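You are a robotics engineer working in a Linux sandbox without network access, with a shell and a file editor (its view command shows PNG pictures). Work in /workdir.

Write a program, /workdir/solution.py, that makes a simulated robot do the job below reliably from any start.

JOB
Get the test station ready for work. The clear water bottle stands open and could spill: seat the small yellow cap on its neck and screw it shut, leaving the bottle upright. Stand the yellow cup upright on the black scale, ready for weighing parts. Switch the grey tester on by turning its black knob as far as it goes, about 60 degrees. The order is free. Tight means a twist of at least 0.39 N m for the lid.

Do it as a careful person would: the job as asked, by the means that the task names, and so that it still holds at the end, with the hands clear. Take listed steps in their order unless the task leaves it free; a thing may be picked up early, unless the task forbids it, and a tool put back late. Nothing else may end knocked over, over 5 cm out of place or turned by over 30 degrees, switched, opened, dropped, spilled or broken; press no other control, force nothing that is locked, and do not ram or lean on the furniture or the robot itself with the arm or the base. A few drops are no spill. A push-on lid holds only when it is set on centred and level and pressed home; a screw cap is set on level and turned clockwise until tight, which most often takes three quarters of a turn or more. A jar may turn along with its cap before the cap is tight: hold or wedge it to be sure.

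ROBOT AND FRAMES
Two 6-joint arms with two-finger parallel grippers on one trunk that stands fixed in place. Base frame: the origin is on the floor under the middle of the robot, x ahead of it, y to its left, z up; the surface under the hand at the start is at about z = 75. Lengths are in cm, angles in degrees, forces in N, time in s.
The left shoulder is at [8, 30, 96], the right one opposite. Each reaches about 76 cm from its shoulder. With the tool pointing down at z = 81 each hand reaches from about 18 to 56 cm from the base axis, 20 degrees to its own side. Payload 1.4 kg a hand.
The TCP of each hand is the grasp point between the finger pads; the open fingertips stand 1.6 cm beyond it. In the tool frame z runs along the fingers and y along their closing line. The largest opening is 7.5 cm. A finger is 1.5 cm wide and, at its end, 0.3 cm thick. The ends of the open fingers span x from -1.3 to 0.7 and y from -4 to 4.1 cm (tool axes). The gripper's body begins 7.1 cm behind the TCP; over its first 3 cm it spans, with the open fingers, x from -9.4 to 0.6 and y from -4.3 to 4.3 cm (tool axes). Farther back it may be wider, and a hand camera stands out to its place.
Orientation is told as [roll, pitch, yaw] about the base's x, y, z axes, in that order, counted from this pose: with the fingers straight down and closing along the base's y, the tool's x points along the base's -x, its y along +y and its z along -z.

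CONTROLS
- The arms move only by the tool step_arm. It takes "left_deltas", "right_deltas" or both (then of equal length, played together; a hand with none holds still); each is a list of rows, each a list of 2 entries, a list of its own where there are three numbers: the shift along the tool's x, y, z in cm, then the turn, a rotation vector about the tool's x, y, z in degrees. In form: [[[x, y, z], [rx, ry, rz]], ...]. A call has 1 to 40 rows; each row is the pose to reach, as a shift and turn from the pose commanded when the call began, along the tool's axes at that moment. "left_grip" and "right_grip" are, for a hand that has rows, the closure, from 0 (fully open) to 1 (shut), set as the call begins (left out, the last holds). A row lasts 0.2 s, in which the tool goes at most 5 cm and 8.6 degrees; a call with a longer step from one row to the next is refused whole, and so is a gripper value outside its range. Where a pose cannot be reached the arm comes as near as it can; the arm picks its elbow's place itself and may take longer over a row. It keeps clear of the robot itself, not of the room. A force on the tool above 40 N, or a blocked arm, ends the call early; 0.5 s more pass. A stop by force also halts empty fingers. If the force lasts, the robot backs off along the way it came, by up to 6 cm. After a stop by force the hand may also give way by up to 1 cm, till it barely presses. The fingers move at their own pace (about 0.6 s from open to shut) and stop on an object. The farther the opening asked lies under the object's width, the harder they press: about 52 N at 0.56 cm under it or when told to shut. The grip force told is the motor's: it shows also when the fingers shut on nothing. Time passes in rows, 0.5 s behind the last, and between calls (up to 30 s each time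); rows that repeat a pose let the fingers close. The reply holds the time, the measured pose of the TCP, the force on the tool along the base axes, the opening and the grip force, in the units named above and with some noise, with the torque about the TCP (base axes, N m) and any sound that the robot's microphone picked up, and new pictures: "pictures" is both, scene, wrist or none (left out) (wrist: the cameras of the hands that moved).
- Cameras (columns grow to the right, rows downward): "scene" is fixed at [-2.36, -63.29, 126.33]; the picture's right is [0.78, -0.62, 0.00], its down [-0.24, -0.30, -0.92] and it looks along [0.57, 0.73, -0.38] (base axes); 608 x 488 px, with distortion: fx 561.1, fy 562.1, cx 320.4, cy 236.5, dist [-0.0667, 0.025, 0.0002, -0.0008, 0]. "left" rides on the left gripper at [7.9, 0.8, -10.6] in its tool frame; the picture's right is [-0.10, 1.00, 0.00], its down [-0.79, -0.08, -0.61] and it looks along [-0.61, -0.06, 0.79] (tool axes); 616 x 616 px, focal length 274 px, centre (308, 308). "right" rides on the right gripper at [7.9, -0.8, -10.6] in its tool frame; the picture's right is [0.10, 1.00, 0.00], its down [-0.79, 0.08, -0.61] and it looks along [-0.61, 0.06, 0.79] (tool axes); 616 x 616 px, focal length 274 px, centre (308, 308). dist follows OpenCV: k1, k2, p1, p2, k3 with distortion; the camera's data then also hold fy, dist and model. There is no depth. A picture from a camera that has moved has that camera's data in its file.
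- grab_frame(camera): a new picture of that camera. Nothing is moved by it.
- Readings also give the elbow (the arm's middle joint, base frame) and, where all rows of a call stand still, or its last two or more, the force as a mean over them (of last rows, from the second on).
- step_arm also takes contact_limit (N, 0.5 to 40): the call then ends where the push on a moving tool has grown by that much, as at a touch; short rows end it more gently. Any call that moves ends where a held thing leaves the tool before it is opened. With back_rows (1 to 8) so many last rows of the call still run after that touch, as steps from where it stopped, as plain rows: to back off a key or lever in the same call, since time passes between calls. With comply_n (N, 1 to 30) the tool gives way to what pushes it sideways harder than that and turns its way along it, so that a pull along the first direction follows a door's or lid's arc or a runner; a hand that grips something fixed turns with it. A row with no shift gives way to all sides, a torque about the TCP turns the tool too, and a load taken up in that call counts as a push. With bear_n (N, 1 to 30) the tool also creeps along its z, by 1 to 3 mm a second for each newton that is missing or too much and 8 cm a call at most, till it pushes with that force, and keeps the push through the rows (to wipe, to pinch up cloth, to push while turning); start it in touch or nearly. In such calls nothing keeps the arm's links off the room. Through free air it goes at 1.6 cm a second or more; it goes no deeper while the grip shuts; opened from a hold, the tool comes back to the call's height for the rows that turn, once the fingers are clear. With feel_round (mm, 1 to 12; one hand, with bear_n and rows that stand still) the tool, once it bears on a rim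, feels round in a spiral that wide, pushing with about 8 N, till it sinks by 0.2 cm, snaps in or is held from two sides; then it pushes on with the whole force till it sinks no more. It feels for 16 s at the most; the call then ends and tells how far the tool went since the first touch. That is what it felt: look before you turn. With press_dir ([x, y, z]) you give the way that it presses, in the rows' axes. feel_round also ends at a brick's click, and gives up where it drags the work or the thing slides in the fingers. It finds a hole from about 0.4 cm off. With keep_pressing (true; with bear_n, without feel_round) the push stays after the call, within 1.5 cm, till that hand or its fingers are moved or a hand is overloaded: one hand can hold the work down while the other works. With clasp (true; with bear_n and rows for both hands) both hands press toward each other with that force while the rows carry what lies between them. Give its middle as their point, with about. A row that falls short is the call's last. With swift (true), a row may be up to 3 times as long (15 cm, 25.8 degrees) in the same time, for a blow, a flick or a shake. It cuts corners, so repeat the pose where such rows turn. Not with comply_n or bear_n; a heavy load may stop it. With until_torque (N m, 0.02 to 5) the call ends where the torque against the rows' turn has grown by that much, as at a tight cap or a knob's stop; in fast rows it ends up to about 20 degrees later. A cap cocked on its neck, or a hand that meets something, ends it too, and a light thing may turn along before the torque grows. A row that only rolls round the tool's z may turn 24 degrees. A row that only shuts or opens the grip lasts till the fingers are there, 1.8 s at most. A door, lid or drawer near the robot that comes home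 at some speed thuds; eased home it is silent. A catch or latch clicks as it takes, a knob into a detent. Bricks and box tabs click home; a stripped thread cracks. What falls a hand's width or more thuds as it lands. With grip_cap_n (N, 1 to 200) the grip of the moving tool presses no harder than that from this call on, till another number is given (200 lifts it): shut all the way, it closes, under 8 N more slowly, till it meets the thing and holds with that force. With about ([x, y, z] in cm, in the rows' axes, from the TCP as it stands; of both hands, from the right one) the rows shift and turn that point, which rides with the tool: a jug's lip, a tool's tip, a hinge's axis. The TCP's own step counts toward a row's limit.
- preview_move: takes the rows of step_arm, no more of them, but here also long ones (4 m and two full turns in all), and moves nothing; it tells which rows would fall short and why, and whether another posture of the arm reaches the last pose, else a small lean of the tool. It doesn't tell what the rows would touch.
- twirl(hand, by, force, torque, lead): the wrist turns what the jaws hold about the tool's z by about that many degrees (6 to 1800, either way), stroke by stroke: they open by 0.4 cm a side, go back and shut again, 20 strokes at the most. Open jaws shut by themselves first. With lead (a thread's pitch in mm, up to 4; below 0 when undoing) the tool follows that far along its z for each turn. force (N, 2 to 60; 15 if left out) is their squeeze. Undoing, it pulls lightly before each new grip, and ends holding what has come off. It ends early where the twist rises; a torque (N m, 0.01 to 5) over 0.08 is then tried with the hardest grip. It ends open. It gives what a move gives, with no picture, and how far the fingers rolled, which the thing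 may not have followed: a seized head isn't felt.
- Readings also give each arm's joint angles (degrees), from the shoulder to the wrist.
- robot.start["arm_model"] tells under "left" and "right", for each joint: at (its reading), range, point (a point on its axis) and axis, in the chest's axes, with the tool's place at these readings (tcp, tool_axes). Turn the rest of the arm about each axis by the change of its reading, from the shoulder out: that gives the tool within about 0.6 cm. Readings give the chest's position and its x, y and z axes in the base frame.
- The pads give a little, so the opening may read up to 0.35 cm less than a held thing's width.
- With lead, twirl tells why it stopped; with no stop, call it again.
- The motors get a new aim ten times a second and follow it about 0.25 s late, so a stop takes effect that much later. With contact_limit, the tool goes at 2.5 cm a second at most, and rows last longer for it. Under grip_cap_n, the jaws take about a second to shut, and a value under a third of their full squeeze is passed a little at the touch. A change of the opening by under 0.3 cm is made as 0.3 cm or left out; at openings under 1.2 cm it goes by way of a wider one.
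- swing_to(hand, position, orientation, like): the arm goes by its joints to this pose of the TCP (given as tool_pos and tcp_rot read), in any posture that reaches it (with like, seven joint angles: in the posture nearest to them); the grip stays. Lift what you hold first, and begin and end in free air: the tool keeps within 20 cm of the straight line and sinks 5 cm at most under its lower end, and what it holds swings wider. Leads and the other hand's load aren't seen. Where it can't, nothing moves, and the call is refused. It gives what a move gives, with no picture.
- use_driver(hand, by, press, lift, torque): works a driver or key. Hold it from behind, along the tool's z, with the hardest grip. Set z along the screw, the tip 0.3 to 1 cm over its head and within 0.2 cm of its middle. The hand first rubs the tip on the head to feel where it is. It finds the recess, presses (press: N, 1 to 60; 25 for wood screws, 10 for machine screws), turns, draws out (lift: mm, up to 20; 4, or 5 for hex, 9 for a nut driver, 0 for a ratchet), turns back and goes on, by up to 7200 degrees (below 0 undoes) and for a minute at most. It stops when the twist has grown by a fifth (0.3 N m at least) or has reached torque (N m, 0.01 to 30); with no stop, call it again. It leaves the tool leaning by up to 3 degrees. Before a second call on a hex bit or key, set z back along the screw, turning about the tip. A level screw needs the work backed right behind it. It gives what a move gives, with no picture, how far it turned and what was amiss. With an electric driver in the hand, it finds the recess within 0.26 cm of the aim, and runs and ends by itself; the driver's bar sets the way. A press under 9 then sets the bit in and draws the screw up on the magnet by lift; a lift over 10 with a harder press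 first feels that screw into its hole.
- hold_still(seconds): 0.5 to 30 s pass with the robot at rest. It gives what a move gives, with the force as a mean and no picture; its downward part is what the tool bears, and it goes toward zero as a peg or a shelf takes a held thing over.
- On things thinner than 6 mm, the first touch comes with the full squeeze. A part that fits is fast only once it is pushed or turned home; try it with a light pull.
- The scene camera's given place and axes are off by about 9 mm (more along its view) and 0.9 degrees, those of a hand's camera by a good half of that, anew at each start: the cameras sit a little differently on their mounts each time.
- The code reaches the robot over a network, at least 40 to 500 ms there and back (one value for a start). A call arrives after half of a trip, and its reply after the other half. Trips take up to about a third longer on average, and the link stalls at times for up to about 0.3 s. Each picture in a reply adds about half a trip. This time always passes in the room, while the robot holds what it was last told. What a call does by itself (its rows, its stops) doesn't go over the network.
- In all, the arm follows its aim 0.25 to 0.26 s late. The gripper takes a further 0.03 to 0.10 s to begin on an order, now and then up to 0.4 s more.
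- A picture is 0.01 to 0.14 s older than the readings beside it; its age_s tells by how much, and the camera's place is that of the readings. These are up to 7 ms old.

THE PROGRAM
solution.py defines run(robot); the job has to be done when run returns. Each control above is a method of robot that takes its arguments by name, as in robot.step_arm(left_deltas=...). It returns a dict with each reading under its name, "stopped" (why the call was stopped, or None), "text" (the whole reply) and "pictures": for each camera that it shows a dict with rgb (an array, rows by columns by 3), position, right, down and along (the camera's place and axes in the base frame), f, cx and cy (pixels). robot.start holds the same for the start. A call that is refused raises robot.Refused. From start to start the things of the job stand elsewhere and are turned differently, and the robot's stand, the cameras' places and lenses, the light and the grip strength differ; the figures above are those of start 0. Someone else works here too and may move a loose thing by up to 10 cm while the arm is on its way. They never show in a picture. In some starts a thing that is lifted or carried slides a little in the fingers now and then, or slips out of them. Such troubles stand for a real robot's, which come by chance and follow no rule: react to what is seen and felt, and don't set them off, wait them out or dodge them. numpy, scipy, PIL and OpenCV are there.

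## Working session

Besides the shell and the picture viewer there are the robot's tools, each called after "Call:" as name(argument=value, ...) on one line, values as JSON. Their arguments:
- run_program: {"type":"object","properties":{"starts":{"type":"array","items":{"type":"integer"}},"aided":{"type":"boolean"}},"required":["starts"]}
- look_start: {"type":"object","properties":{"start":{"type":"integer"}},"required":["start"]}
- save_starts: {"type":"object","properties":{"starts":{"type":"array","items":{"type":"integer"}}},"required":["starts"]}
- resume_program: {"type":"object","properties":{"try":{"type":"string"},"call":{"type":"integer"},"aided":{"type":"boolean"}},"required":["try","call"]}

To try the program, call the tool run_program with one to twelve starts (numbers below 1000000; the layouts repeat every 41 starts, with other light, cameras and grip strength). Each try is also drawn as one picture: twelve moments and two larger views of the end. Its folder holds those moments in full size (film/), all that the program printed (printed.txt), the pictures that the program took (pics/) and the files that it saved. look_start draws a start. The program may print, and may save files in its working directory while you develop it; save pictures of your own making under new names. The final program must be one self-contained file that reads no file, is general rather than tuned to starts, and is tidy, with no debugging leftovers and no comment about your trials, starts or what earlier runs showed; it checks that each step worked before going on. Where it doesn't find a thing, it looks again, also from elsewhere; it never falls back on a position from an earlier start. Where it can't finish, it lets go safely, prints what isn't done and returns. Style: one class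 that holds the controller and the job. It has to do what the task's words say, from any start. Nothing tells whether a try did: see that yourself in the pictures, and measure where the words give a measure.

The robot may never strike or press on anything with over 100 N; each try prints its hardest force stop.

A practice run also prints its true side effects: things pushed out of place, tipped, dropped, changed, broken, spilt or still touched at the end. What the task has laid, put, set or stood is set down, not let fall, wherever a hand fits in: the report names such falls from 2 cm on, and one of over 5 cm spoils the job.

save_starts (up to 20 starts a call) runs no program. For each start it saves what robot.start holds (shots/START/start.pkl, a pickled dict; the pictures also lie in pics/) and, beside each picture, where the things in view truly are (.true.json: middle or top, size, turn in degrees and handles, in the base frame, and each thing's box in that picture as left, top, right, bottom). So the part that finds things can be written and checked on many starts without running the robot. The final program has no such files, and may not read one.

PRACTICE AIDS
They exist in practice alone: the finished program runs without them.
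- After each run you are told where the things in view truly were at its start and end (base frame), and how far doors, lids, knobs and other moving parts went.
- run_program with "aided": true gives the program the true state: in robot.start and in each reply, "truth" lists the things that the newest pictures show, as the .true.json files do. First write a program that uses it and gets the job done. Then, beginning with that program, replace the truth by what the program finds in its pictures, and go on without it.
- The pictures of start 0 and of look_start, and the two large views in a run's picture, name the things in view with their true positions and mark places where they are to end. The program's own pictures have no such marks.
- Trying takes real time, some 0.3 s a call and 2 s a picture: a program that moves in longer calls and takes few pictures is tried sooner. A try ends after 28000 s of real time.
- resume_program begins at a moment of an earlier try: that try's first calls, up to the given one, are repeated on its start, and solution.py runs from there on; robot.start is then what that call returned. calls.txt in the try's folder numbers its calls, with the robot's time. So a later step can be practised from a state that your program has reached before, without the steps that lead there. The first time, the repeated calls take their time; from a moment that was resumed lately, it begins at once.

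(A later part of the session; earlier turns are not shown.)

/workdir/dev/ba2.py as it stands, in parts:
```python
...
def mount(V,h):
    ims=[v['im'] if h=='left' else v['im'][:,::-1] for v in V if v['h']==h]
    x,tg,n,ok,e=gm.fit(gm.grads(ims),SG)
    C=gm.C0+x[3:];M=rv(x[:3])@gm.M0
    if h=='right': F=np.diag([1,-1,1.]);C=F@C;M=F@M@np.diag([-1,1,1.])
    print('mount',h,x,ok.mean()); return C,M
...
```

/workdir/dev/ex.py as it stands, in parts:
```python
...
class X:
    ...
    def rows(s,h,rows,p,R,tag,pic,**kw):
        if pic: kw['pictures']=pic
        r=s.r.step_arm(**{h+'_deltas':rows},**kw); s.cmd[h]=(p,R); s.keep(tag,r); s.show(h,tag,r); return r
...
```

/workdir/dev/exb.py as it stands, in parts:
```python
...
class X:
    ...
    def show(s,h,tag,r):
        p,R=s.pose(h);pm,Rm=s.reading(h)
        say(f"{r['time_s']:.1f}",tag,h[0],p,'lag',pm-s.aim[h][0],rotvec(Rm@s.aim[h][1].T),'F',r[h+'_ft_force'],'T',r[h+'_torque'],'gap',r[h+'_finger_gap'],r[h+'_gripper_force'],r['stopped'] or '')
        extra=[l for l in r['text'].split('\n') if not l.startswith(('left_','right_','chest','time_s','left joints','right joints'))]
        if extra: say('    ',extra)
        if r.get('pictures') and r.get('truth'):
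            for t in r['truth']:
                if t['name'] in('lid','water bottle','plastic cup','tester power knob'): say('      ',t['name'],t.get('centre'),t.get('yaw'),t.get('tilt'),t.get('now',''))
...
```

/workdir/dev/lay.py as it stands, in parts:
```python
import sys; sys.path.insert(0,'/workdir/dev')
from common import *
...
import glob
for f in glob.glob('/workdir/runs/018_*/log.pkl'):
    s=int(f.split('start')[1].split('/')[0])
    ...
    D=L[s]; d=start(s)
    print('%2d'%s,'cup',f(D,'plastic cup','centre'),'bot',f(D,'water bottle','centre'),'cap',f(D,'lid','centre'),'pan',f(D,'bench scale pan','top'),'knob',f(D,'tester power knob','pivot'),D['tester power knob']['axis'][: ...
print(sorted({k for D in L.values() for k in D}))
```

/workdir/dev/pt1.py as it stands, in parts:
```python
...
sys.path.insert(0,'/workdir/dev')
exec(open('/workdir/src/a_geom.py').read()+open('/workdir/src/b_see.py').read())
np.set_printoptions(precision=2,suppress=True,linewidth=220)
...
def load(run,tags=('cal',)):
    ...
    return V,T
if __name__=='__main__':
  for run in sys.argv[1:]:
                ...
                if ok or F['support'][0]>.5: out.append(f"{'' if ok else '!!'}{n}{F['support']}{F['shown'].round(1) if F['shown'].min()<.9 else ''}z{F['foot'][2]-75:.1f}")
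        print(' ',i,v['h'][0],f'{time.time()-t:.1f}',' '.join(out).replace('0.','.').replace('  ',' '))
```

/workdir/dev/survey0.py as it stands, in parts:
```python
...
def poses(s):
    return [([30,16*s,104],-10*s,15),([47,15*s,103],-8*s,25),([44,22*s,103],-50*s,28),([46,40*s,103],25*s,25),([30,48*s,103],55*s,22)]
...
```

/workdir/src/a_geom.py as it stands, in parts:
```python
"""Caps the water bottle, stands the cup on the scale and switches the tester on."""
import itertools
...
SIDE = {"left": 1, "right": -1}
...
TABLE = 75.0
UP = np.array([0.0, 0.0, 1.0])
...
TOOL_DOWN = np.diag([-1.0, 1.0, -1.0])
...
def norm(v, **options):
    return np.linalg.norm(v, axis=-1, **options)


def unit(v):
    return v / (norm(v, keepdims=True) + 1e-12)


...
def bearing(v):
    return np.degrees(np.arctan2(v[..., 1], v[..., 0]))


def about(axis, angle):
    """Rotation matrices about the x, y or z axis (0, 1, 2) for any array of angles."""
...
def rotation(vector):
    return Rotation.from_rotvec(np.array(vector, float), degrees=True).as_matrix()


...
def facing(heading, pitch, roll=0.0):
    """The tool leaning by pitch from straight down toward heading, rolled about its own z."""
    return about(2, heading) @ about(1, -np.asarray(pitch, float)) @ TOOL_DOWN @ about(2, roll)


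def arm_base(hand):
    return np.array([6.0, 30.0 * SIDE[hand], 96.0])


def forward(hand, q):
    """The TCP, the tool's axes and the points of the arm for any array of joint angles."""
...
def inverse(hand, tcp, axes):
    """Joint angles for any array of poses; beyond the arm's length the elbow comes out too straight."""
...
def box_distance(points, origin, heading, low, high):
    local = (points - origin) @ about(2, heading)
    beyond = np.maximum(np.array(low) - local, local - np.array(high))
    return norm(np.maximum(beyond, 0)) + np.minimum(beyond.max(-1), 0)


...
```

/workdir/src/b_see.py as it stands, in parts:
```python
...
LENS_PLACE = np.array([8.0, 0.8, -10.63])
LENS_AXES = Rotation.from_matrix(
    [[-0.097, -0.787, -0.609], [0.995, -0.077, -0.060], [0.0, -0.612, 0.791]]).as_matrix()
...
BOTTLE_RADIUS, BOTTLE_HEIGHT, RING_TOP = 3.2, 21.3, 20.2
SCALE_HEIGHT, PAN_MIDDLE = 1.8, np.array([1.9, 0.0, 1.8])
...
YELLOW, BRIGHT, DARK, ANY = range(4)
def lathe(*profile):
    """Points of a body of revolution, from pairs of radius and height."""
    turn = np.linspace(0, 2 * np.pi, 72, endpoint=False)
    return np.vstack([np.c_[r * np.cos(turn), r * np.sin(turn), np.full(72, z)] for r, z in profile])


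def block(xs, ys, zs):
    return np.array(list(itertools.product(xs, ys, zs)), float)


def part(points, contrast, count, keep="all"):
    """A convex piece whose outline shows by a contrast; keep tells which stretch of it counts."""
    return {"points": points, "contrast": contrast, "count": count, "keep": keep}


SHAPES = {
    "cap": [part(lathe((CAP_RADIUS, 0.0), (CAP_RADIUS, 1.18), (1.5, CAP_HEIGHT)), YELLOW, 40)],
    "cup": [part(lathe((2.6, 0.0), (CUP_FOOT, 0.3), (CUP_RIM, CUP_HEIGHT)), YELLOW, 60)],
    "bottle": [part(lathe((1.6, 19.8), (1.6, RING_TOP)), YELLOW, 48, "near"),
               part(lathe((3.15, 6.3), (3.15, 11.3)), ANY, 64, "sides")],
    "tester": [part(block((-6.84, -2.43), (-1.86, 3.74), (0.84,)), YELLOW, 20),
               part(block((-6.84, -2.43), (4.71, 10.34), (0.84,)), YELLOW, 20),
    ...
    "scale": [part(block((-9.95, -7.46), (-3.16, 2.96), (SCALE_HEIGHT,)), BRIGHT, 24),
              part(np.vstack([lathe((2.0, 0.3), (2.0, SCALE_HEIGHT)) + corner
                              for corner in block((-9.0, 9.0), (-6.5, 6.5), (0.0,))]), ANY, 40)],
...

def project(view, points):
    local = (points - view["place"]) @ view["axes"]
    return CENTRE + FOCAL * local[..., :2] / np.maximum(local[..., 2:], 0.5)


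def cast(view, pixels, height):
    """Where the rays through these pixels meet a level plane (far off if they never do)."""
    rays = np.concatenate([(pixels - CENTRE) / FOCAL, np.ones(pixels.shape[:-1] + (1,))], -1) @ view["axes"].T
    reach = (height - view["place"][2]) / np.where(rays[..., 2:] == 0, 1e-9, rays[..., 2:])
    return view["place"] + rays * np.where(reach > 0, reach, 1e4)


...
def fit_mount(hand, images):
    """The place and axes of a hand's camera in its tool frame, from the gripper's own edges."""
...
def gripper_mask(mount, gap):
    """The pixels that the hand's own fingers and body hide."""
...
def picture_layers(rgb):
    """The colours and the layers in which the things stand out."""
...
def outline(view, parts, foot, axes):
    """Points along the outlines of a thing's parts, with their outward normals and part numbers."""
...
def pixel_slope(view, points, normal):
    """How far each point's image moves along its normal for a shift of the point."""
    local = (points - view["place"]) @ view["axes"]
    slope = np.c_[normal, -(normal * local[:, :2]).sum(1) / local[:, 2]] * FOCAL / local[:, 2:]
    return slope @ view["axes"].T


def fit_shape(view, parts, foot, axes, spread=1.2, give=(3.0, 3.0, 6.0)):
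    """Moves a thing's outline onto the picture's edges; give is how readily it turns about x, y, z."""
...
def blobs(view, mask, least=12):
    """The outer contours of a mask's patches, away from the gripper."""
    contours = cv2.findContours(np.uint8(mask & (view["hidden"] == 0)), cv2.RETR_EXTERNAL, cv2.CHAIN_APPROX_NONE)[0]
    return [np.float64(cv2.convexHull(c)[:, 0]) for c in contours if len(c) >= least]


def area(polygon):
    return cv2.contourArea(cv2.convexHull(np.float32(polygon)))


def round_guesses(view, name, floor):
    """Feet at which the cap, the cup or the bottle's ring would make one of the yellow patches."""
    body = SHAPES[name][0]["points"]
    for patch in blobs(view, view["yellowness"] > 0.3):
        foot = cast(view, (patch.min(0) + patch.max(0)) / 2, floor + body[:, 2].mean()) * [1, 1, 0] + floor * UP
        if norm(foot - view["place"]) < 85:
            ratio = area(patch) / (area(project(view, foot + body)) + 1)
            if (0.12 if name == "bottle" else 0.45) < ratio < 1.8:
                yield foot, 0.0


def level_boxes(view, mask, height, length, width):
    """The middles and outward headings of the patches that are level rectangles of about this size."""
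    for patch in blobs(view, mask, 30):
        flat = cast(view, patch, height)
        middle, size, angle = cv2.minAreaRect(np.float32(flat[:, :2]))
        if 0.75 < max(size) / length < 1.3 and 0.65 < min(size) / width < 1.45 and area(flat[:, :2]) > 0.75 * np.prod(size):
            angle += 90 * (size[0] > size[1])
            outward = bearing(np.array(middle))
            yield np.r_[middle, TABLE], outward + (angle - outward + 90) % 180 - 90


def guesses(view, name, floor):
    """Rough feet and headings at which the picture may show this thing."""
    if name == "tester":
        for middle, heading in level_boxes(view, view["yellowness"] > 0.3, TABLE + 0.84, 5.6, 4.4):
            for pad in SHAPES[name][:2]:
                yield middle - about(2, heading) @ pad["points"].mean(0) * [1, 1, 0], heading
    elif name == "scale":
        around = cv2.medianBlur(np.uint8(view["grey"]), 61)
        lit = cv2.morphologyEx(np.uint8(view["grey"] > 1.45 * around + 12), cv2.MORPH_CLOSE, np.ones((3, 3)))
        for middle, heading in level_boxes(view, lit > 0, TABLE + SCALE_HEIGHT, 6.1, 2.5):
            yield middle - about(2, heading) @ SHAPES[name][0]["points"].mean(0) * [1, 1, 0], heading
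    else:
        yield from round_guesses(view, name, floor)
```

View /tmp/m.png

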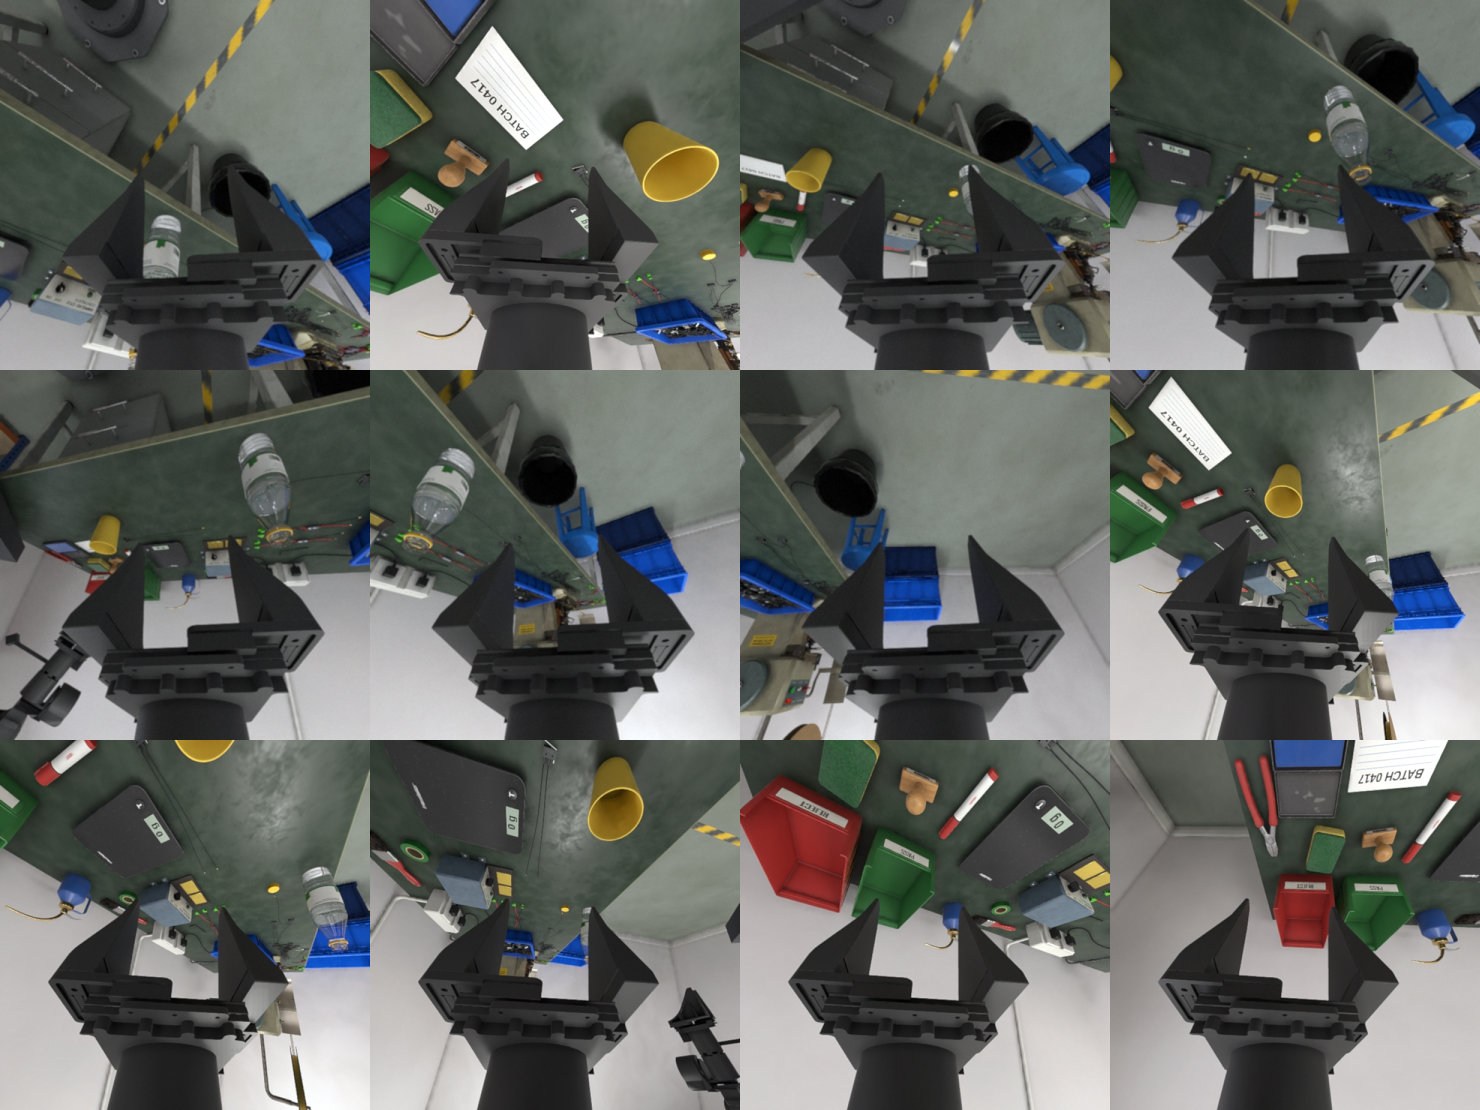

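```bash
cd /workdir; python3 - <<'E'
import re
s=open('src/b_see.py').read()
s=s.replace('''    "tester": [part(block((-6.84''','''    "neck": [part(lathe((1.6, 19.8), (1.6, RING_TOP)), YELLOW, 64, "near")],
    "tester": [part(block((-6.84''')
a=s.index('def level_boxes'); b=s.index('def guesses')
s=s[:a]+'''def flat_guesses(view, mask, points):
    """Feet and headings at which a level rectangle of a thing would make one of the mask's patches."""
    width, length = np.ptp(points[:, :2], axis=0)
    for patch in blobs(view, mask, 24):
        flat = cast(view, patch, TABLE + points[0, 2])[:, :2]
        middle, size, angle = cv2.minAreaRect(np.float32(flat))
        if 0.7 < max(size) / length < 1.4 and 0.6 < min(size) / width < 1.5 and area(flat) > 0.7 * np.prod(size):
            outward = bearing(np.array(middle))
            heading = outward + (angle + 90 * (size[0] > size[1]) - outward + 90) % 180 - 90
            yield np.r_[middle, TABLE] - about(2, heading) @ points.mean(0) * [1, 1, 0], heading


def guesses(view, name):
    """Rough feet and headings at which the picture may show this thing."""
    if name == "tester":
        pads = [piece["points"] for piece in SHAPES[name][:2]]
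        yellow = np.uint8(view["yellowness"] > 0.25)
        yield from flat_guesses(view, cv2.morphologyEx(yellow, cv2.MORPH_CLOSE, np.ones((9, 9))) > 0, np.vstack(pads))
        for pad in pads:
            yield from flat_guesses(view, yellow > 0, pad)
    elif name == "scale":
        around = cv2.medianBlur(np.uint8(view["grey"]), 61)
        lit = cv2.morphologyEx(np.uint8(view["grey"] > 1.45 * around + 12), cv2.MORPH_CLOSE, np.ones((3, 3)))
        yield from flat_guesses(view, lit > 0, SHAPES[name][0]["points"])
    elif name != "neck":
        yield from round_guesses(view, name)


def convincing(name, fit, expected):
    """Whether the edges bear a fit out; where the thing was expected, parts of it may be hidden."""
    if fit is None:
        return False
    counts = fit["shown"] > 0.3
    enough = fit["shown"].max() > 0.4 if expected else fit["shown"][:2].min() > 0.55
    return enough and np.all(fit["support"][counts] >= np.array(LEAST_SUPPORT[name])[counts])
'''
s=s.replace('def round_guesses(view, name, floor):','def round_guesses(view, name):')
s=s.replace('floor + body[:, 2].mean()) * [1, 1, 0] + floor * UP','TABLE + body[:, 2].mean()) * [1, 1, 0] + TABLE * UP')
s=s.replace('''

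def project(view''','''LEAST_SUPPORT = {"cap": [0.9], "cup": [0.82], "bottle": [0.8, 0.55], "neck": [0.75],
                 "tester": [0.75, 0.75, 0.65, 0.0], "scale": [0.62, 0.52]}


def project(view''',1)
open('src/b_see.py','w').write(s)
E
cat > src/c_job.py <<'E'


# One estimate holds what is unknown. For each arm: the errors of its six joint readings, the shift of
# its base, and a shift and turn of the hand that hold only near the present posture. For each thing:
# the place of its foot and its heading.
ARM = {"left": np.arange(15), "right": np.arange(15, 30)}
SLOT = {name: 30 + 4 * k + np.arange(4) for k, name in enumerate(SHAPES)}
JOINT_DOUBT = np.array([1.5, 2.5, 2.5, 3.5, 2.0, 2.0])
LOCAL_DOUBT = np.array([0.15, 0.15, 0.15, 0.35, 0.35, 0.35])


class Job:
    """Drives both arms, keeps the estimate of the bench and does the three parts of the job."""

    def __init__(self, robot):
        self.robot = robot
        self.now = robot.start
        self.aim = {hand: self.joints(hand) for hand in SIDE}
        self.sag = {hand: np.zeros(6) for hand in SIDE}
        self.mount = {hand: (LENS_PLACE * [1, side, 1], LENS_AXES * np.outer([1, side, 1], [side, 1, 1]))
                      for hand, side in SIDE.items()}
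        self.held = {hand: None for hand in SIDE}
        self.grasp = {}
        self.view = {}
        self.known = set()
        self.random = np.random.default_rng(0)
        self.state = np.zeros(30 + 4 * len(SLOT))
        self.doubt = np.zeros((len(self.state),) * 2)
        self.last_posture = dict(self.aim)
        for hand, q in self.aim.items():
            # At rest the TCP is read nearly right, so the base shift all but cancels the joint errors.
            spread = np.diag(np.r_[JOINT_DOUBT, 0.5, 0.5, 0.5, LOCAL_DOUBT])
            spread[6:9, :6] = (forward(hand, q)[0] - forward(hand, q + np.diag(JOINT_DOUBT))[0]).T
            self.doubt[np.ix_(ARM[hand], ARM[hand])] = spread @ spread.T

    # Where the hands and the things are

    def joints(self, hand):
        axes = Rotation.from_euler("xyz", self.now[hand + "_tcp_rot"], degrees=True).as_matrix() @ TOOL_DOWN
        return inverse(hand, np.array(self.now[hand + "_tool_pos"]), axes)

    def gap(self, hand):
        return self.now[hand + "_finger_gap"]

    def tool(self, hand, q=None, state=None):
        """The true TCP, tool axes and arm points for the given or the present joint readings."""
        error = (self.state if state is None else state)[ARM[hand]]
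        tcp, axes, points = forward(hand, (self.joints(hand) if q is None else q) + error[:6])
        shift = error[6:9] + error[9:12]
        return tcp + shift, rotation(error[12:]) @ axes, [point + shift for point in points]

    def solve(self, hand, poses):
        """The joint readings at which the hand truly has these poses."""
        error = self.state[ARM[hand]]
        axes = rotation(-error[12:]) @ axes_of(poses)
        return inverse(hand, poses[..., :3] - error[6:9] - error[9:12], axes) - error[:6]

    def pose(self, hand):
        return pose_of(*self.tool(hand)[:2])

    def camera(self, hand, q=None, state=None):
        tcp, axes, _ = self.tool(hand, q, state)
        return {"place": tcp + axes @ self.mount[hand][0], "axes": axes @ self.mount[hand][1]}

    def foot(self, name):
        return self.state[SLOT[name][:3]]

    def heading(self, name):
        return self.state[SLOT[name][3]]

    def point(self, name, local):
        return self.foot(name) + np.asarray(local) @ about(2, self.heading(name)).T

    def afresh(self, name, foot, heading, lift):
        """The estimate with all forgotten about one thing but how high it stands."""
        state, doubt, slot = self.state.copy(), self.doubt.copy(), SLOT[name]
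        state[slot] = foot[0], foot[1], TABLE + lift, heading
        doubt[slot], doubt[:, slot] = 0.0, 0.0
        doubt[slot, slot] = 100.0, 100.0, 0.07 ** 2, 400.0 * (name in ("tester", "scale"))
        return state, doubt

    def fuse(self, hand, name, fit, state, doubt):
        """A Kalman update from a thing's edges: its misfit, the new estimate and the new doubt."""
        q, slot = self.joints(hand), SLOT[name]

        def misfit(x):
            points = x[slot[:3]] + fit["points"] @ about(2, x[slot[3]]).T
            return ((project(self.camera(hand, q, x), points) - fit["pixels"]) * fit["normal"]).sum(1)

        count = len(fit["part"])
        noise = 0.3 * max(1.0, count / 16) * np.eye(count) + 0.1 * (fit["part"] == fit["part"][:, None])
        slope, best = np.zeros((count, len(state))), state
        for _ in range(3):
            base = misfit(best)
            for k in np.r_[ARM[hand], slot]:
                slope[:, k] = (misfit(best + 1e-3 * (np.arange(len(state)) == k)) - base) * 1e3
            surprise = slope @ (best - state) - base
            weights = np.linalg.inv(slope @ doubt @ slope.T + noise)
            gain = doubt @ slope.T @ weights
            best = state + gain @ surprise
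        doubt = doubt - gain @ slope @ doubt
        return surprise @ weights @ surprise, best, (doubt + doubt.T) / 2

    def sightings(self, view, name):
        """Convincing fits of a thing: first where it is expected, then wherever else it may show."""
        if name in self.known:
            for spread in (0.6, 2.0):
                fit = fit_shape(view, SHAPES[name], self.foot(name), about(2, self.heading(name)), spread)
                if convincing(name, fit, True):
                    yield fit
        for foot, heading in guesses(view, name):
            if name not in self.known or norm(foot - self.foot(name)) < 18:
                fit = fit_shape(view, SHAPES[name], foot, about(2, heading))
                if convincing(name, fit, False):
                    yield fit

    def study(self, hand, rgb, names):
        """Improves the estimate from a picture just taken and tells which things it shows."""
        q, local = self.joints(hand), ARM[hand][9:]
        kept = np.exp(-norm(q - self.last_posture[hand]) / 40)
        self.last_posture[hand] = q
        self.state[local] *= kept
        self.doubt[local] *= kept
        self.doubt[:, local] *= kept
        self.doubt[local, local] += (1 - kept ** 2) * LOCAL_DOUBT ** 2
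        view = self.view[hand] = dict(picture_layers(rgb), hidden=gripper_mask(self.mount[hand], self.gap(hand)))
        seen = set()
        for name in names:
            view.update(self.camera(hand))
            for fit in self.sightings(view, name):
                heading = bearing(fit["axes"][:, 0])
                lift = SCALE_HEIGHT * (name in ("cup", "cap") and self.on_scale(fit["foot"], 0.0))
                cost, state, doubt = self.fuse(hand, name, fit, *self.afresh(name, fit["foot"], heading, lift))
                trace("fit", hand, name, fit, cost, state[SLOT[name]])
                if cost > 30:
                    continue
                if name in self.known:
                    unmoved = self.fuse(hand, name, fit, self.state, self.doubt)
                    trace("same", unmoved[0] - cost)
                    if unmoved[0] < cost + 12:
                        state, doubt = unmoved[1:]
                self.state, self.doubt = state, doubt
                self.known.add(name)
                seen.add(name)
                break
        view.update(self.camera(hand))
        return seen

    def on_scale(self, foot, margin):
        return "scale" in self.known and box_distance(
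            foot * [1, 1, 0], self.foot("scale"), self.heading("scale"), (-11, -8.5, -200), (11, 8.5, 200)) < -margin
E
python3 - <<'E'
s=open('/workdir/src/a_geom.py').read()
s=s.replace('''def arm_base(hand):''','''def axes_of(poses):
    """A pose is the TCP's x, y, z with the tool's heading, pitch and roll."""
    return facing(poses[..., 3], poses[..., 4], poses[..., 5])


def pose_of(tcp, axes):
    heading, pitch = bearing(axes[:, 2]), np.degrees(np.arccos(np.clip(-axes[2, 2], -1, 1)))
    return np.r_[tcp, heading, pitch, bearing(facing(heading, pitch).T @ axes[:, 0])]


def posed(point, angles, tool_point=(0.0, 0.0, 0.0)):
    """The poses with these headings, pitches and rolls that put a point of the tool on a point in the room."""
    angles = np.asarray(angles, float)
    axes = facing(angles[..., 0], angles[..., 1], angles[..., 2])
    tcp = point - (axes @ np.asarray(tool_point)[..., None])[..., 0]
    return np.concatenate([tcp, np.broadcast_to(angles, tcp.shape)], -1)


def shifted(poses, shift):
    shift = np.asarray(shift, float)
    return poses + np.concatenate([shift, np.zeros_like(shift)], -1)


def arm_base(hand):''')
open('/workdir/src/a_geom.py','w').write(s)
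E
cat > dev/pt2.py <<'E'
import sys,pickle,glob,time,types
sys.path.insert(0,'/workdir/dev')
exec(''.join(open('/workdir/src/'+f).read() for f in ('a_geom.py','b_see.py','c_job.py')))
np.set_printoptions(precision=2,suppress=True,linewidth=220)
NAMES={'cap':'lid','cup':'plastic cup','bottle':'water bottle','tester':'tester power knob','scale':'bench scale'}
OUT=[]
def trace(k,*a):
    if k=='fit': OUT.append(f"{a[1]}{a[2]['support'].round(1)}c{a[3]:.0f}")
    else: OUT.append(f"+{a[0]:.0f}")
def tpose(T,n):
    t=T.get(NAMES[n])
    if t is None: return None
    if n=='tester': return np.r_[t['pivot'][:2],75.,bearing(np.array(t['axis']))]
    return np.r_[t['centre'][:2],75.,(t['yaw']+90 if n=='scale' else 0)]
def replay(run,tags=('cal',),verbose=True):
    log=pickle.load(open(run+'/log.pkl','rb'));T={};V=[]
    for l in log:
        for t in l[3] or []: T.setdefault(t['name'],t)
    for tag,r,pics,tr,cmd in log:
        for h in SIDE:
            if pics and h in pics and (tag in tags or tag=='start'): V.append((h,r,pics[h]['rgb']))
    J=Job(types.SimpleNamespace(start=log[0][1]))
    for h in SIDE:
        ims=[v[2] for v in V if v[0]==h][:3]
        J.mount[h]=fit_mount(h,ims)
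    for h,r,rgb in V:
        J.now=r;OUT.clear();t=time.time();seen=J.study(h,rgb,('scale','tester','cup','bottle','cap'))
        if verbose: print(' ',h[0],f'{time.time()-t:.1f}',' '.join(OUT).replace('0.','.').replace('  ',' '))
    print(run,' '.join(f"{n}{J.state[SLOT[n]]-tpose(T,n)}" if n in J.known and tpose(T,n) is not None else n+' MISSING' for n in NAMES).replace('  ',' '))
    for h in SIDE: print('    ',h[0],J.state[ARM[h]][:9],np.sqrt(np.diag(J.doubt))[ARM[h]][:6].round(1))
    return J,V,T
if __name__=='__main__':
    for run in sys.argv[2:]: replay(run,verbose=sys.argv[1]=='v')
E
export OMP_NUM_THREADS=1; python3 dev/pt2.py v runs/018_start108 runs/018_start101
```

```text
  l 0.1 
  r 0.2 cup[1.]c4 cap[1.]c4
  l 0.3 cup[1.]c4 +2
  l 0.4 scale[.9 .8]c8 bottle[1. 1.]c10
  l 0.3 cup[.9]c4 +2 bottle[1. .9]c6 +4
  l 0.2 bottle[.9 .9]c5 +2
  l 0.1 
  r 0.3 scale[.8 .6]c10 +7 tester[1. 1. 1. .7]c11 cup[1.]c8 +1 bottle[. .8]c4 +1
  r 0.4 scale[1. .6]c6 +1 tester[1. 1. .9 .7]c6 +4 bottle[.8 1. ]c12 +14 cap[1.]c5 +1
  r 0.4 scale[.8 .8]c28 +15 tester[1. 1. . .]c16 +7 cup[1.]c10 +1 bottle[. .8]c3 +2 cap[.9]c40
  r 0.3 scale[.8 .8]c37 scale[.8 .8]c37 scale[.8 .8]c37 tester[1. 1. . .]c3 +4
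  r 0.1 
runs/018_start108 cap[ 0.51 0.52 -0.02 0.43] cup[-0.12 0.31 0.09 2.5 ] bottle[-0.01 -0.21 0.03 1.73] tester[ 0.45 0.3  0.07 -0.32] scale[ 0.43 0.57 -0.12 -0.19]
     l [ 0.19 -1.8   1.18  5.09 -1.59  1.65  2.57 -0.18 -1.46] [0.7 0.7 1.9 1.7 0.3 0.5]
     r [ 0.27 -1.15  0.51 -0.01 -0.54 -2.84  0.07  0.62 -0.47] [0.7 0.6 1.  0.8 0.2 0.4]
  l 0.1 
  r 0.2 
  l 0.5 scale[1. .7]c6 cup[1.]c3 bottle[1. .9]c6 cap[1.]c57
  l 0.4 scale[1. .9]c5 +3 cup[1.]c2 +2 bottle[1. .9]c9 +0 cap[1.]c5
  l 0.5 scale[.8 .8]c19 +3 cup[1.]c4 +7 bottle[1. .9]c7 +12 cap[1.]c5 +4
  l 0.3 cap[1.]c4 +0
  l 0.1 
  r 0.3 scale[.8 .7]c11 +5 tester[1. 1. .9 .8]c12 cup[1.]c6 +6
  r 0.4 scale[1. .7]c17 +11 tester[1. 1. .9 .9]c3 +16 cup[1.]c7 +2 bottle[1. 1.]c9 +11
  r 0.4 scale[.8 .5]c11 +1 tester[1. 1. . .]c2 +0 cup[1.]c8 +12 bottle[1. .9]c7 +8
  r 0.2 scale[.7 .6]c10 +3
  r 0.1 
runs/018_start101 cap[ 0.17 -0.17 -0.07 -0.38] cup[ 0.04 0.07 0.08 -0.35] bottle[ 0.11 -0.25 -0.02 -0.85] tester[ 0.16 -0.44 0.01 -0.53] scale[ 0.05 -0.23 0.01 -0.59]
     l [-0.12 -0.56  1.25 -0.77 -1.69 -1.13  0.22  0.27  0.18] [0.7 0.6 1.7 1.5 0.3 0.4]
     r [-0.03 -0.78 -0.4   2.93  0.26 -0.36  0.96  0.35 -0.62] [0.7 0.7 1.8 1.5 0.3 0.4]
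```

```bash
cd /workdir; cat > dev/ov.py <<'E'
def overlay(rgb,view,items,scale=2,crop=None):
    im=cv2.resize(rgb[...,::-1].copy(),None,fx=scale,fy=scale,interpolation=cv2.INTER_CUBIC)
    im=np.uint8(255*(im/255.)**.6);allp=[]
    for parts,foot,axes,fit in items:
        pts,n,idx=outline(view,parts,foot,axes);px=project(view,pts);allp.append(px)
        for p in px: cv2.circle(im,tuple(np.int32((p+.5)*scale)),1,(0,0,255),-1)
        if fit:
            for p in fit['pixels']: cv2.circle(im,tuple(np.int32((p+.5)*scale)),1,(0,255,0),-1)
    if crop:
        c=np.clip(np.vstack(allp).mean(0)*scale,crop/2,616*scale-crop/2).astype(int);im=im[c[1]-crop//2:c[1]+crop//2,c[0]-crop//2:c[0]+crop//2]
    return im[::-1,::-1]
E
cat > /tmp/t.py <<'E'
exec(open('/workdir/dev/pt2.py').read().split("if __name__")[0]);exec(open('/workdir/dev/ov.py').read())
ims=[]
for run,ks in (('runs/018_start108',(8,9)),('runs/018_start101',(3,8))):
    J,V,T=replay(run,verbose=False)
    for k in ks:
        h,r,rgb=V[k];J.now=r;J.study(h,rgb,('tester','cup','bottle'));v=J.view[h]
        f=fit_shape(v,SHAPES['scale'],J.foot('scale'),about(2,J.heading('scale')))
        tp=tpose(T,'scale')
        ims.append(overlay(rgb,v,[(SHAPES['scale'],f['foot'],f['axes'],f)],3,700))
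cv2.imwrite('/tmp/m.png',np.vstack([np.hstack(ims[:2]),np.hstack(ims[2:])]))
E
export OMP_NUM_THREADS=1; python3 /tmp/t.py >/dev/null
```

```text
(no output)
```

View /tmp/m.png

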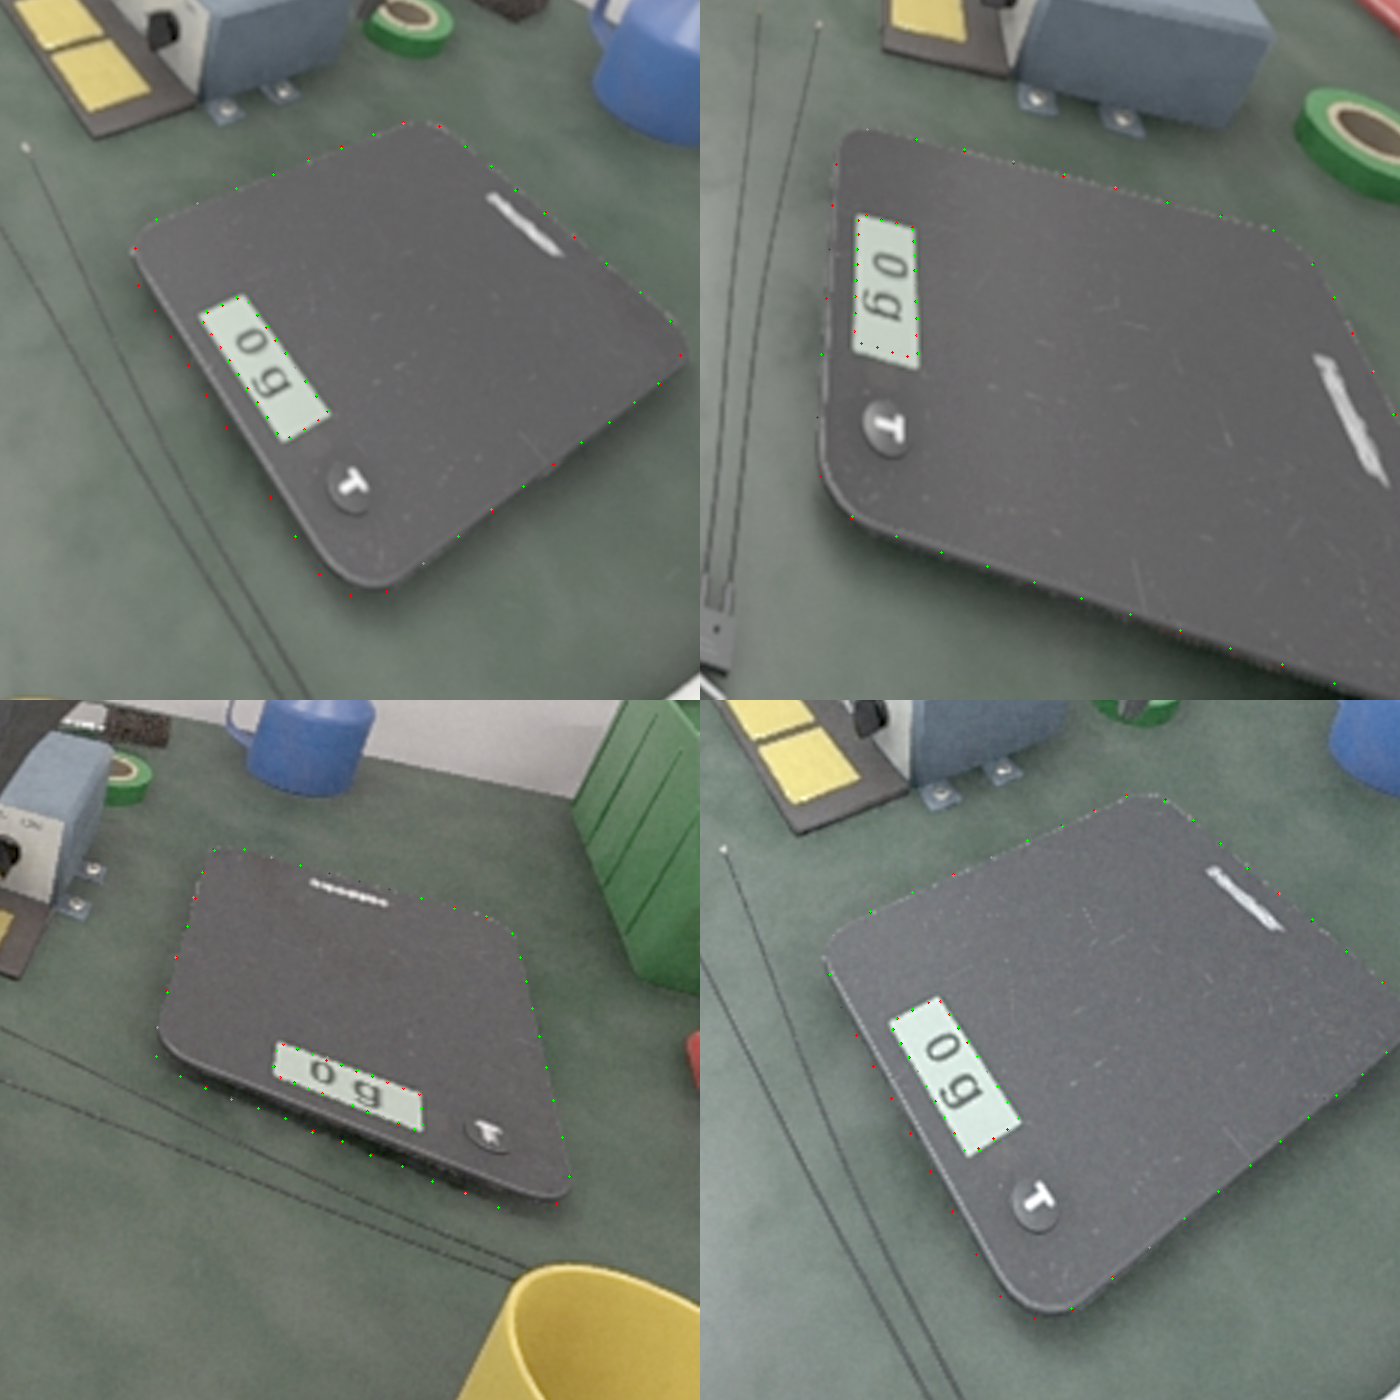

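```bash
cd /workdir; python3 - <<'E'
s=open('src/b_see.py').read()
s=s.replace("lathe((2.0, 0.3), (2.0, SCALE_HEIGHT)) + corner","lathe((2.0, 1.7)) + corner")
open('src/b_see.py','w').write(s)
E
cat > dev/ba3.py <<'E'
exec(open('/workdir/dev/pt2.py').read().split("if __name__")[0])
import scipy.sparse as sp
from scipy.sparse.linalg import spsolve
def basis(name,part,P):
    B={};rad=unit(P*[1,1,0]);z=P[:,2:3];Z=np.tile(UP,(len(P),1));X=np.tile([1.,0,0],(len(P),1));Y=np.tile([0,1.,0],(len(P),1));m=(part==0)[:,None]
    if name=='cup': B={'cupR0':rad*(1-z/10),'cupR1':rad*z/10,'cupTop':Z*(z>9.8),'cupBot':Z*(z<.35)}
    if name=='cap': B={'capR':rad,'capTop':Z*(z>1.1),'capBot':Z*(z<.05)}
    if name in('bottle','neck'):
        zm=SHAPES[name][0]['points'][:,2].mean()
        B={'ringR':rad*m,'ringTop':Z*m*(z>zm),'ringBot':Z*m*(z<=zm),'labelR':rad*~m}
    if name=='scale':
        B={'lcdx0':X*m*(P[:,:1]<-8.7),'lcdx1':X*m*(P[:,:1]>=-8.7),'lcdy0':Y*m*(P[:,1:2]<0),'lcdy1':Y*m*(P[:,1:2]>0),'lcdz':Z*m,
           'plx0':X*~m*(P[:,:1]<0),'plx1':X*~m*(P[:,:1]>0),'ply':Y*~m*np.sign(P[:,1:2]),'plz':Z*~m}
    if name=='tester':
        B={'padx':X*(part<2)[:,None],'pady':Y*(part<2)[:,None],'padz':Z*(part<2)[:,None],'panx':X*(part==2)[:,None],'pany':Y*(part==2)[:,None],'panz':Z*(part==2)[:,None],'discx':X*(part==3)[:,None]}
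    return B
runs=sys.argv[1:];cols={};rows=[];prior={}
def col(k,s):
    if k not in cols: cols[k]=len(cols);prior[k]=s
    return cols[k]
for run in runs:
    J,V,T=replay(run,verbose=False)
    base=Job.fuse;rec=[]
    for n in NAMES:
        if tpose(T,n) is not None:
            s=SLOT[n];J.state[s]=tpose(T,n);J.doubt[s]=0;J.doubt[:,s]=0;J.doubt[s,s]=1e-3,1e-3,1e-4,.05;J.known.add(n)
    J.doubt[:30,:30]=Job(types.SimpleNamespace(start=V[0][1])).doubt[:30,:30]
    for i,(h,r,rgb) in enumerate(V):
        J.now=r;seen=J.study(h,rgb,('tester','cup','bottle','cap','scale'));q=J.joints(h)
        for n in seen:
            tp=tpose(T,n)
            if tp is None: continue
            f=fit_shape(J.view[h],SHAPES[n],tp[:3],about(2,tp[3]),.5)
            if not convincing(n,f,True): continue
            W=tp[:3]+f['points']@about(2,tp[3]).T
            def mis(x): return ((project(J.camera(h,q,x),W)-f['pixels'])*f['normal']).sum(1)
            r0=mis(J.state);ent={}
            for j,k in enumerate(ARM[h]):
                x=J.state.copy();x[k]+=1e-3;d=(mis(x)-r0)*1e3
                ent[col((run,h,j),np.r_[JOINT_DOUBT*2,3,3,3][j]) if j<9 else col((run,i,j),LOCAL_DOUBT[j-9])]=d
            r0=r0-sum(d*J.state[k] for d,k in zip(ent.values(),ARM[h]))
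            S=pixel_slope(J.view[h],W,f['normal'])
            for j in range(2): ent[col((run,n,j),.04)]=S[:,j]
            S=S@about(2,tp[3])
            for k,b in basis(n,f['part'],f['points']).items(): ent[col(k,.3)]=(S*b).sum(1)
            for p in set(f['part']): ent[col(f'bias_{n}{p}',.5)]=-1.*(f['part']==p); ent[col((run,h,n,p,'b'),.15)]=-1.*(f['part']==p)
            rows.append((r0,ent,n,f['part']))
A=sp.lil_matrix((sum(len(r[0]) for r in rows),len(cols)));b=[];o=0;lab=[]
for r0,ent,n,p in rows:
    for k,d in ent.items(): A[o:o+len(r0),k]=d[:,None]
    o+=len(r0);b.append(r0);lab+=[f'{n}{k}' for k in p]
A=A.tocsr();b=np.concatenate(b);lab=np.array(lab);Pm=sp.diags([1/prior[k]**2 for k in cols]);w=np.ones(len(b))
for it in range(6):
    H=A.T@sp.diags(w)@A+Pm;x=spsolve(H.tocsc(),-A.T@(w*b));r=A@x+b;w=2/(1+(r/.6)**2)
C=np.linalg.inv(H.toarray())
print(' '.join(f'{k} {x[i]:.2f}±{C[i,i]**.5:.2f};' for k,i in cols.items() if isinstance(k,str)))
print({l:round(r[lab==l].std(),2) for l in sorted(set(lab))})
loc=np.array([[x[i] for k,i in cols.items() if isinstance(k,tuple) and isinstance(k[1],int) and k[2]==j] for j in range(9,15)]);print('local rms',loc.std(1))
for run in runs:
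    for h in SIDE:
        if (run,h,0) in cols: print(run,h[0],np.array([x[cols[run,h,j]] for j in range(9)]))
E
export OMP_NUM_THREADS=1; python3 dev/ba3.py runs/018_* runs/007_start2 runs/007_start19 runs/008_start2 | grep -v '^     ' | cut -c1-1500
```

```text
runs/018_start101 cap[-0.07 0.03 -0.02 -0.23] cup[0.11 0.11 0.05 0.47] bottle[-0.04 -0.02 -0.04 -0.93] tester[ 0.27 0.06 -0.01 0.01] scale[0.21 0.09 0.02 0.01]
runs/018_start104 cap[-0.15 -0.28 0.01 0.33] cup[-0.38 -0.01 0.03 -1.1 ] bottle[-0.25 -0.13 -0.06 -0.23] tester[-0.4 -0.34 0.02 -0.64] scale[ 28.13 143.87  0.  91.91]
runs/018_start106 cap[ 0.26 -0.09 -0.04 -0.19] cup[-0.03 0.11 0.02 -2.06] bottle[-0.7  0.12 0.05 -5.53] tester[ 0.1 -0.3 -0.02 -0.31] scale[-0.03 -0.17 -0.01 -0.26]
runs/018_start108 cap[-0.42 0.54 -0.02 0.43] cup[-0.17 0.21 0.04 2.5 ] bottle[-0.41 -0.12 -0.  1.47] tester[-0.08 0.44 -0.03 0.39] scale[-0.15 0.41 0.04 0.26]
runs/018_start111 cap[ 0.98 0.42 -0.03 -0.52] cup[ 0.16 0.23 0.03 -0.27] bottle MISSING tester[ 0.76 -0.13 -0.01 -1.21] scale[ 4.85 27.29 -0.01 -3.5 ]
runs/018_start115 cap[-0.2 -0.02 -0.05 1.04] cup[-0.36 -0.02 0.01 2.47] bottle[-0.37 -0.04 -0.01 -1.88] tester[-0.2 -0.17 0.03 -0.31] scale[-0.3 -0.11 0.02 -0.51]
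runs/018_start116 cap[ 0.13 -0.13 -0.09 -0.19] cup[-0.23 -0.17 0.04 -0.49] bottle[-0.14 -0.29 -0.  1.27] tester[ 0.11 -0.35 0.02 -0.35] scale[-0.07 -0.32 0.03 -0.36]
runs/018_start117 cap[-0.18 -0.02 -0.05 -0.65] cup[-0.2 -0.14 0.07 -1.02] bottle[-0.21 0.02 -0.06 -0.28] tester[-0.08 -0.17 0.01 0.15] scale[-0.06 -0.16 0.03 0.07]
runs/007_start2 cap[ 0.17 -0.  -0.05 0.42] cup[-0.04 0.17 0.07 -0.61] bottle[-0.09 -0.05 0.06 0.75] tester[ 0.14 -0.22 -0.06 -0.34] scale[-0.01 -0.13 -0.04 -0.45]
runs/007_start19 cap[ 14.94 -18.65  0.   0.45] cup[0.09 0.07 0.  0.86] bottle[ 0.05 -0.19 -0.02 -0.91] tester[ 0.29 -0.13 -0.11 -0.31] scale[ 0.14 -0.06 -0.05 -0.27]
runs/008_start2 cap MISSING cup MISSING bottle MISSING tester MISSING scale MISSING
ringR -0.07±0.01; ringTop 0.12±0.03; ringBot 0.17±0.03; labelR 0.11±0.01; bias_bottle0 -1.14±0.14; bias_bottle1 -0.22±0.11; capR -0.05±0.01; capTop 0.10±0.02; capBot 0.03±0.02; bias_cap0 0.20±0.08; cupR0 0.03±0.01; cupR1 0.04±0.01; cupTop 0.12±0.02; cupBot -0.05±0.02; bias_cup0 -0.26±0.08; lcdx0 0.16±0.02; lcdx1 0.07±0.02; lcdy0 0.14±0.01; lcdy1 0.02±0.01; lcdz 0.10±0.02; plx0 0.10±0.02; plx1 -0.07±0.03; ply -0.05±0.01; plz 0.02±0.02; bias_scale0 -0.38±0.06; bias_scale1 -0.36±0.06; padx 0.14±0.02; pady -0.02±0.01; padz 0.05±0.02; panx 0.09±0.02; pany -0.02±0.01; panz 0.06±0.02; discx 0.12±0.02; bias_tester0 -0.09±0.04; bias_tester1 -0.10±0.04; bias_tester2 0.06±0.04; bias_tester3 0.19±0.05;
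{np.str_('bottle0'): np.float64(0.3), np.str_('bottle1'): np.float64(0.48), np.str_('cap0'): np.float64(0.21), np.str_('cup0'): np.float64(0.2), np.str_('scale0'): np.float64(0.15), np.str_('scale1'): np.float64(0.37), np.str_('tester0'): np.float64(0.26), np.str_('tester1'): np.float64(0.27), np.str_('tester2'): np.float64(0.21), np.str_('tester3'): np.float64(0.33)}
local rms [0.06 0.07 0.05 0.19 0.15 0.13]
runs/018_start101 l [ 0.23 -0.26 -0.16  0.4  -1.87 -1.07  0.03  0.26 -0.12]
runs/018_start101 r [-0.05 -0.08 -0.72  2.73  0.9  -0.4   0.81 -0.14 -0.37]
runs/018_start104 l [ 0.12 -0.09 -0.16  2.36 -2.16  0.15  0.98  0.33 -0.18]
runs/018_start104 r [-0.09 -0.02 -0.46  0.67  1.56 -4.71  0.13  0.07 -0.06]
runs/018_start106 l [ 0.18 -0.64  0.63  1.19 -0.47 -1.47  0.73  0.03 -0.19]
runs/018_start106 r [ 0.    0.05 -1.19 -3.33 -0.3  -3.07 -1.81  0.36 -0.16]
runs/018_start108 l [ 0.13 -0.61 -0.89  6.23 -1.43  1.59  2.25  0.02 -1.08]
runs/018_start108 r [ 0.13 -0.71 -0.06  0.47 -0.59 -3.3   0.19  0.4  -0.34]
runs/018_start111 l [-0.44 -0.35 -0.02 -2.36  1.08 -2.   -1.    0.07  0.16]
runs/018_start111 r [ 0.38 -0.26  0.13  2.89 -1.12 -1.18  1.28  0.21 -0.12]
runs/018_start115 l [-0.16  0.16 -0.57 -0.08 -0.95 -3.37 -0.23  0.5   0.  ]
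runs/018_start115 r [ 0.59 -0.26 -0.7  -2.22 -1.94  0.04 -1.22  0.28 -0.11]
runs/018_start116 l [-0.96 -0.35 -0.09  2.46  1.59  1.77  0.96 -0.15 -0.24]
runs/018_start116 r [-0.52 -0.17 -0.5  -3.69  2.39 -2.84 -1.71 -0.05  0.02]
runs/018_start117 l [-0.21  0.03 -0.24  0.8  -0.    1.99  0.19 -0.13  0.02]
runs/018_start117 r [ 0.87 -0.73  0.34 -0.34 -1.65  3.02  0.1  -0.15 -0.15]
runs/007_start2 l [ 0.    0.75 -1.49 -5.04  0.99 -2.94 -2.76 -0.04  0.2 ]
runs/007_start2 r [ 0.39  0.37 -0.5  -3.77 -1.48  1.77 -1.85 -0.05  0.35]
runs/007_start19 l [ 0.64  0.93 -1.21  0.43 -2.02 -0.5  -0.45  0.25  0.1 ]
runs/007_start19 r [-0.07 -0.02 -0.21  2.23  0.65 -0.38  0.74 -0.19 -0.19]
```

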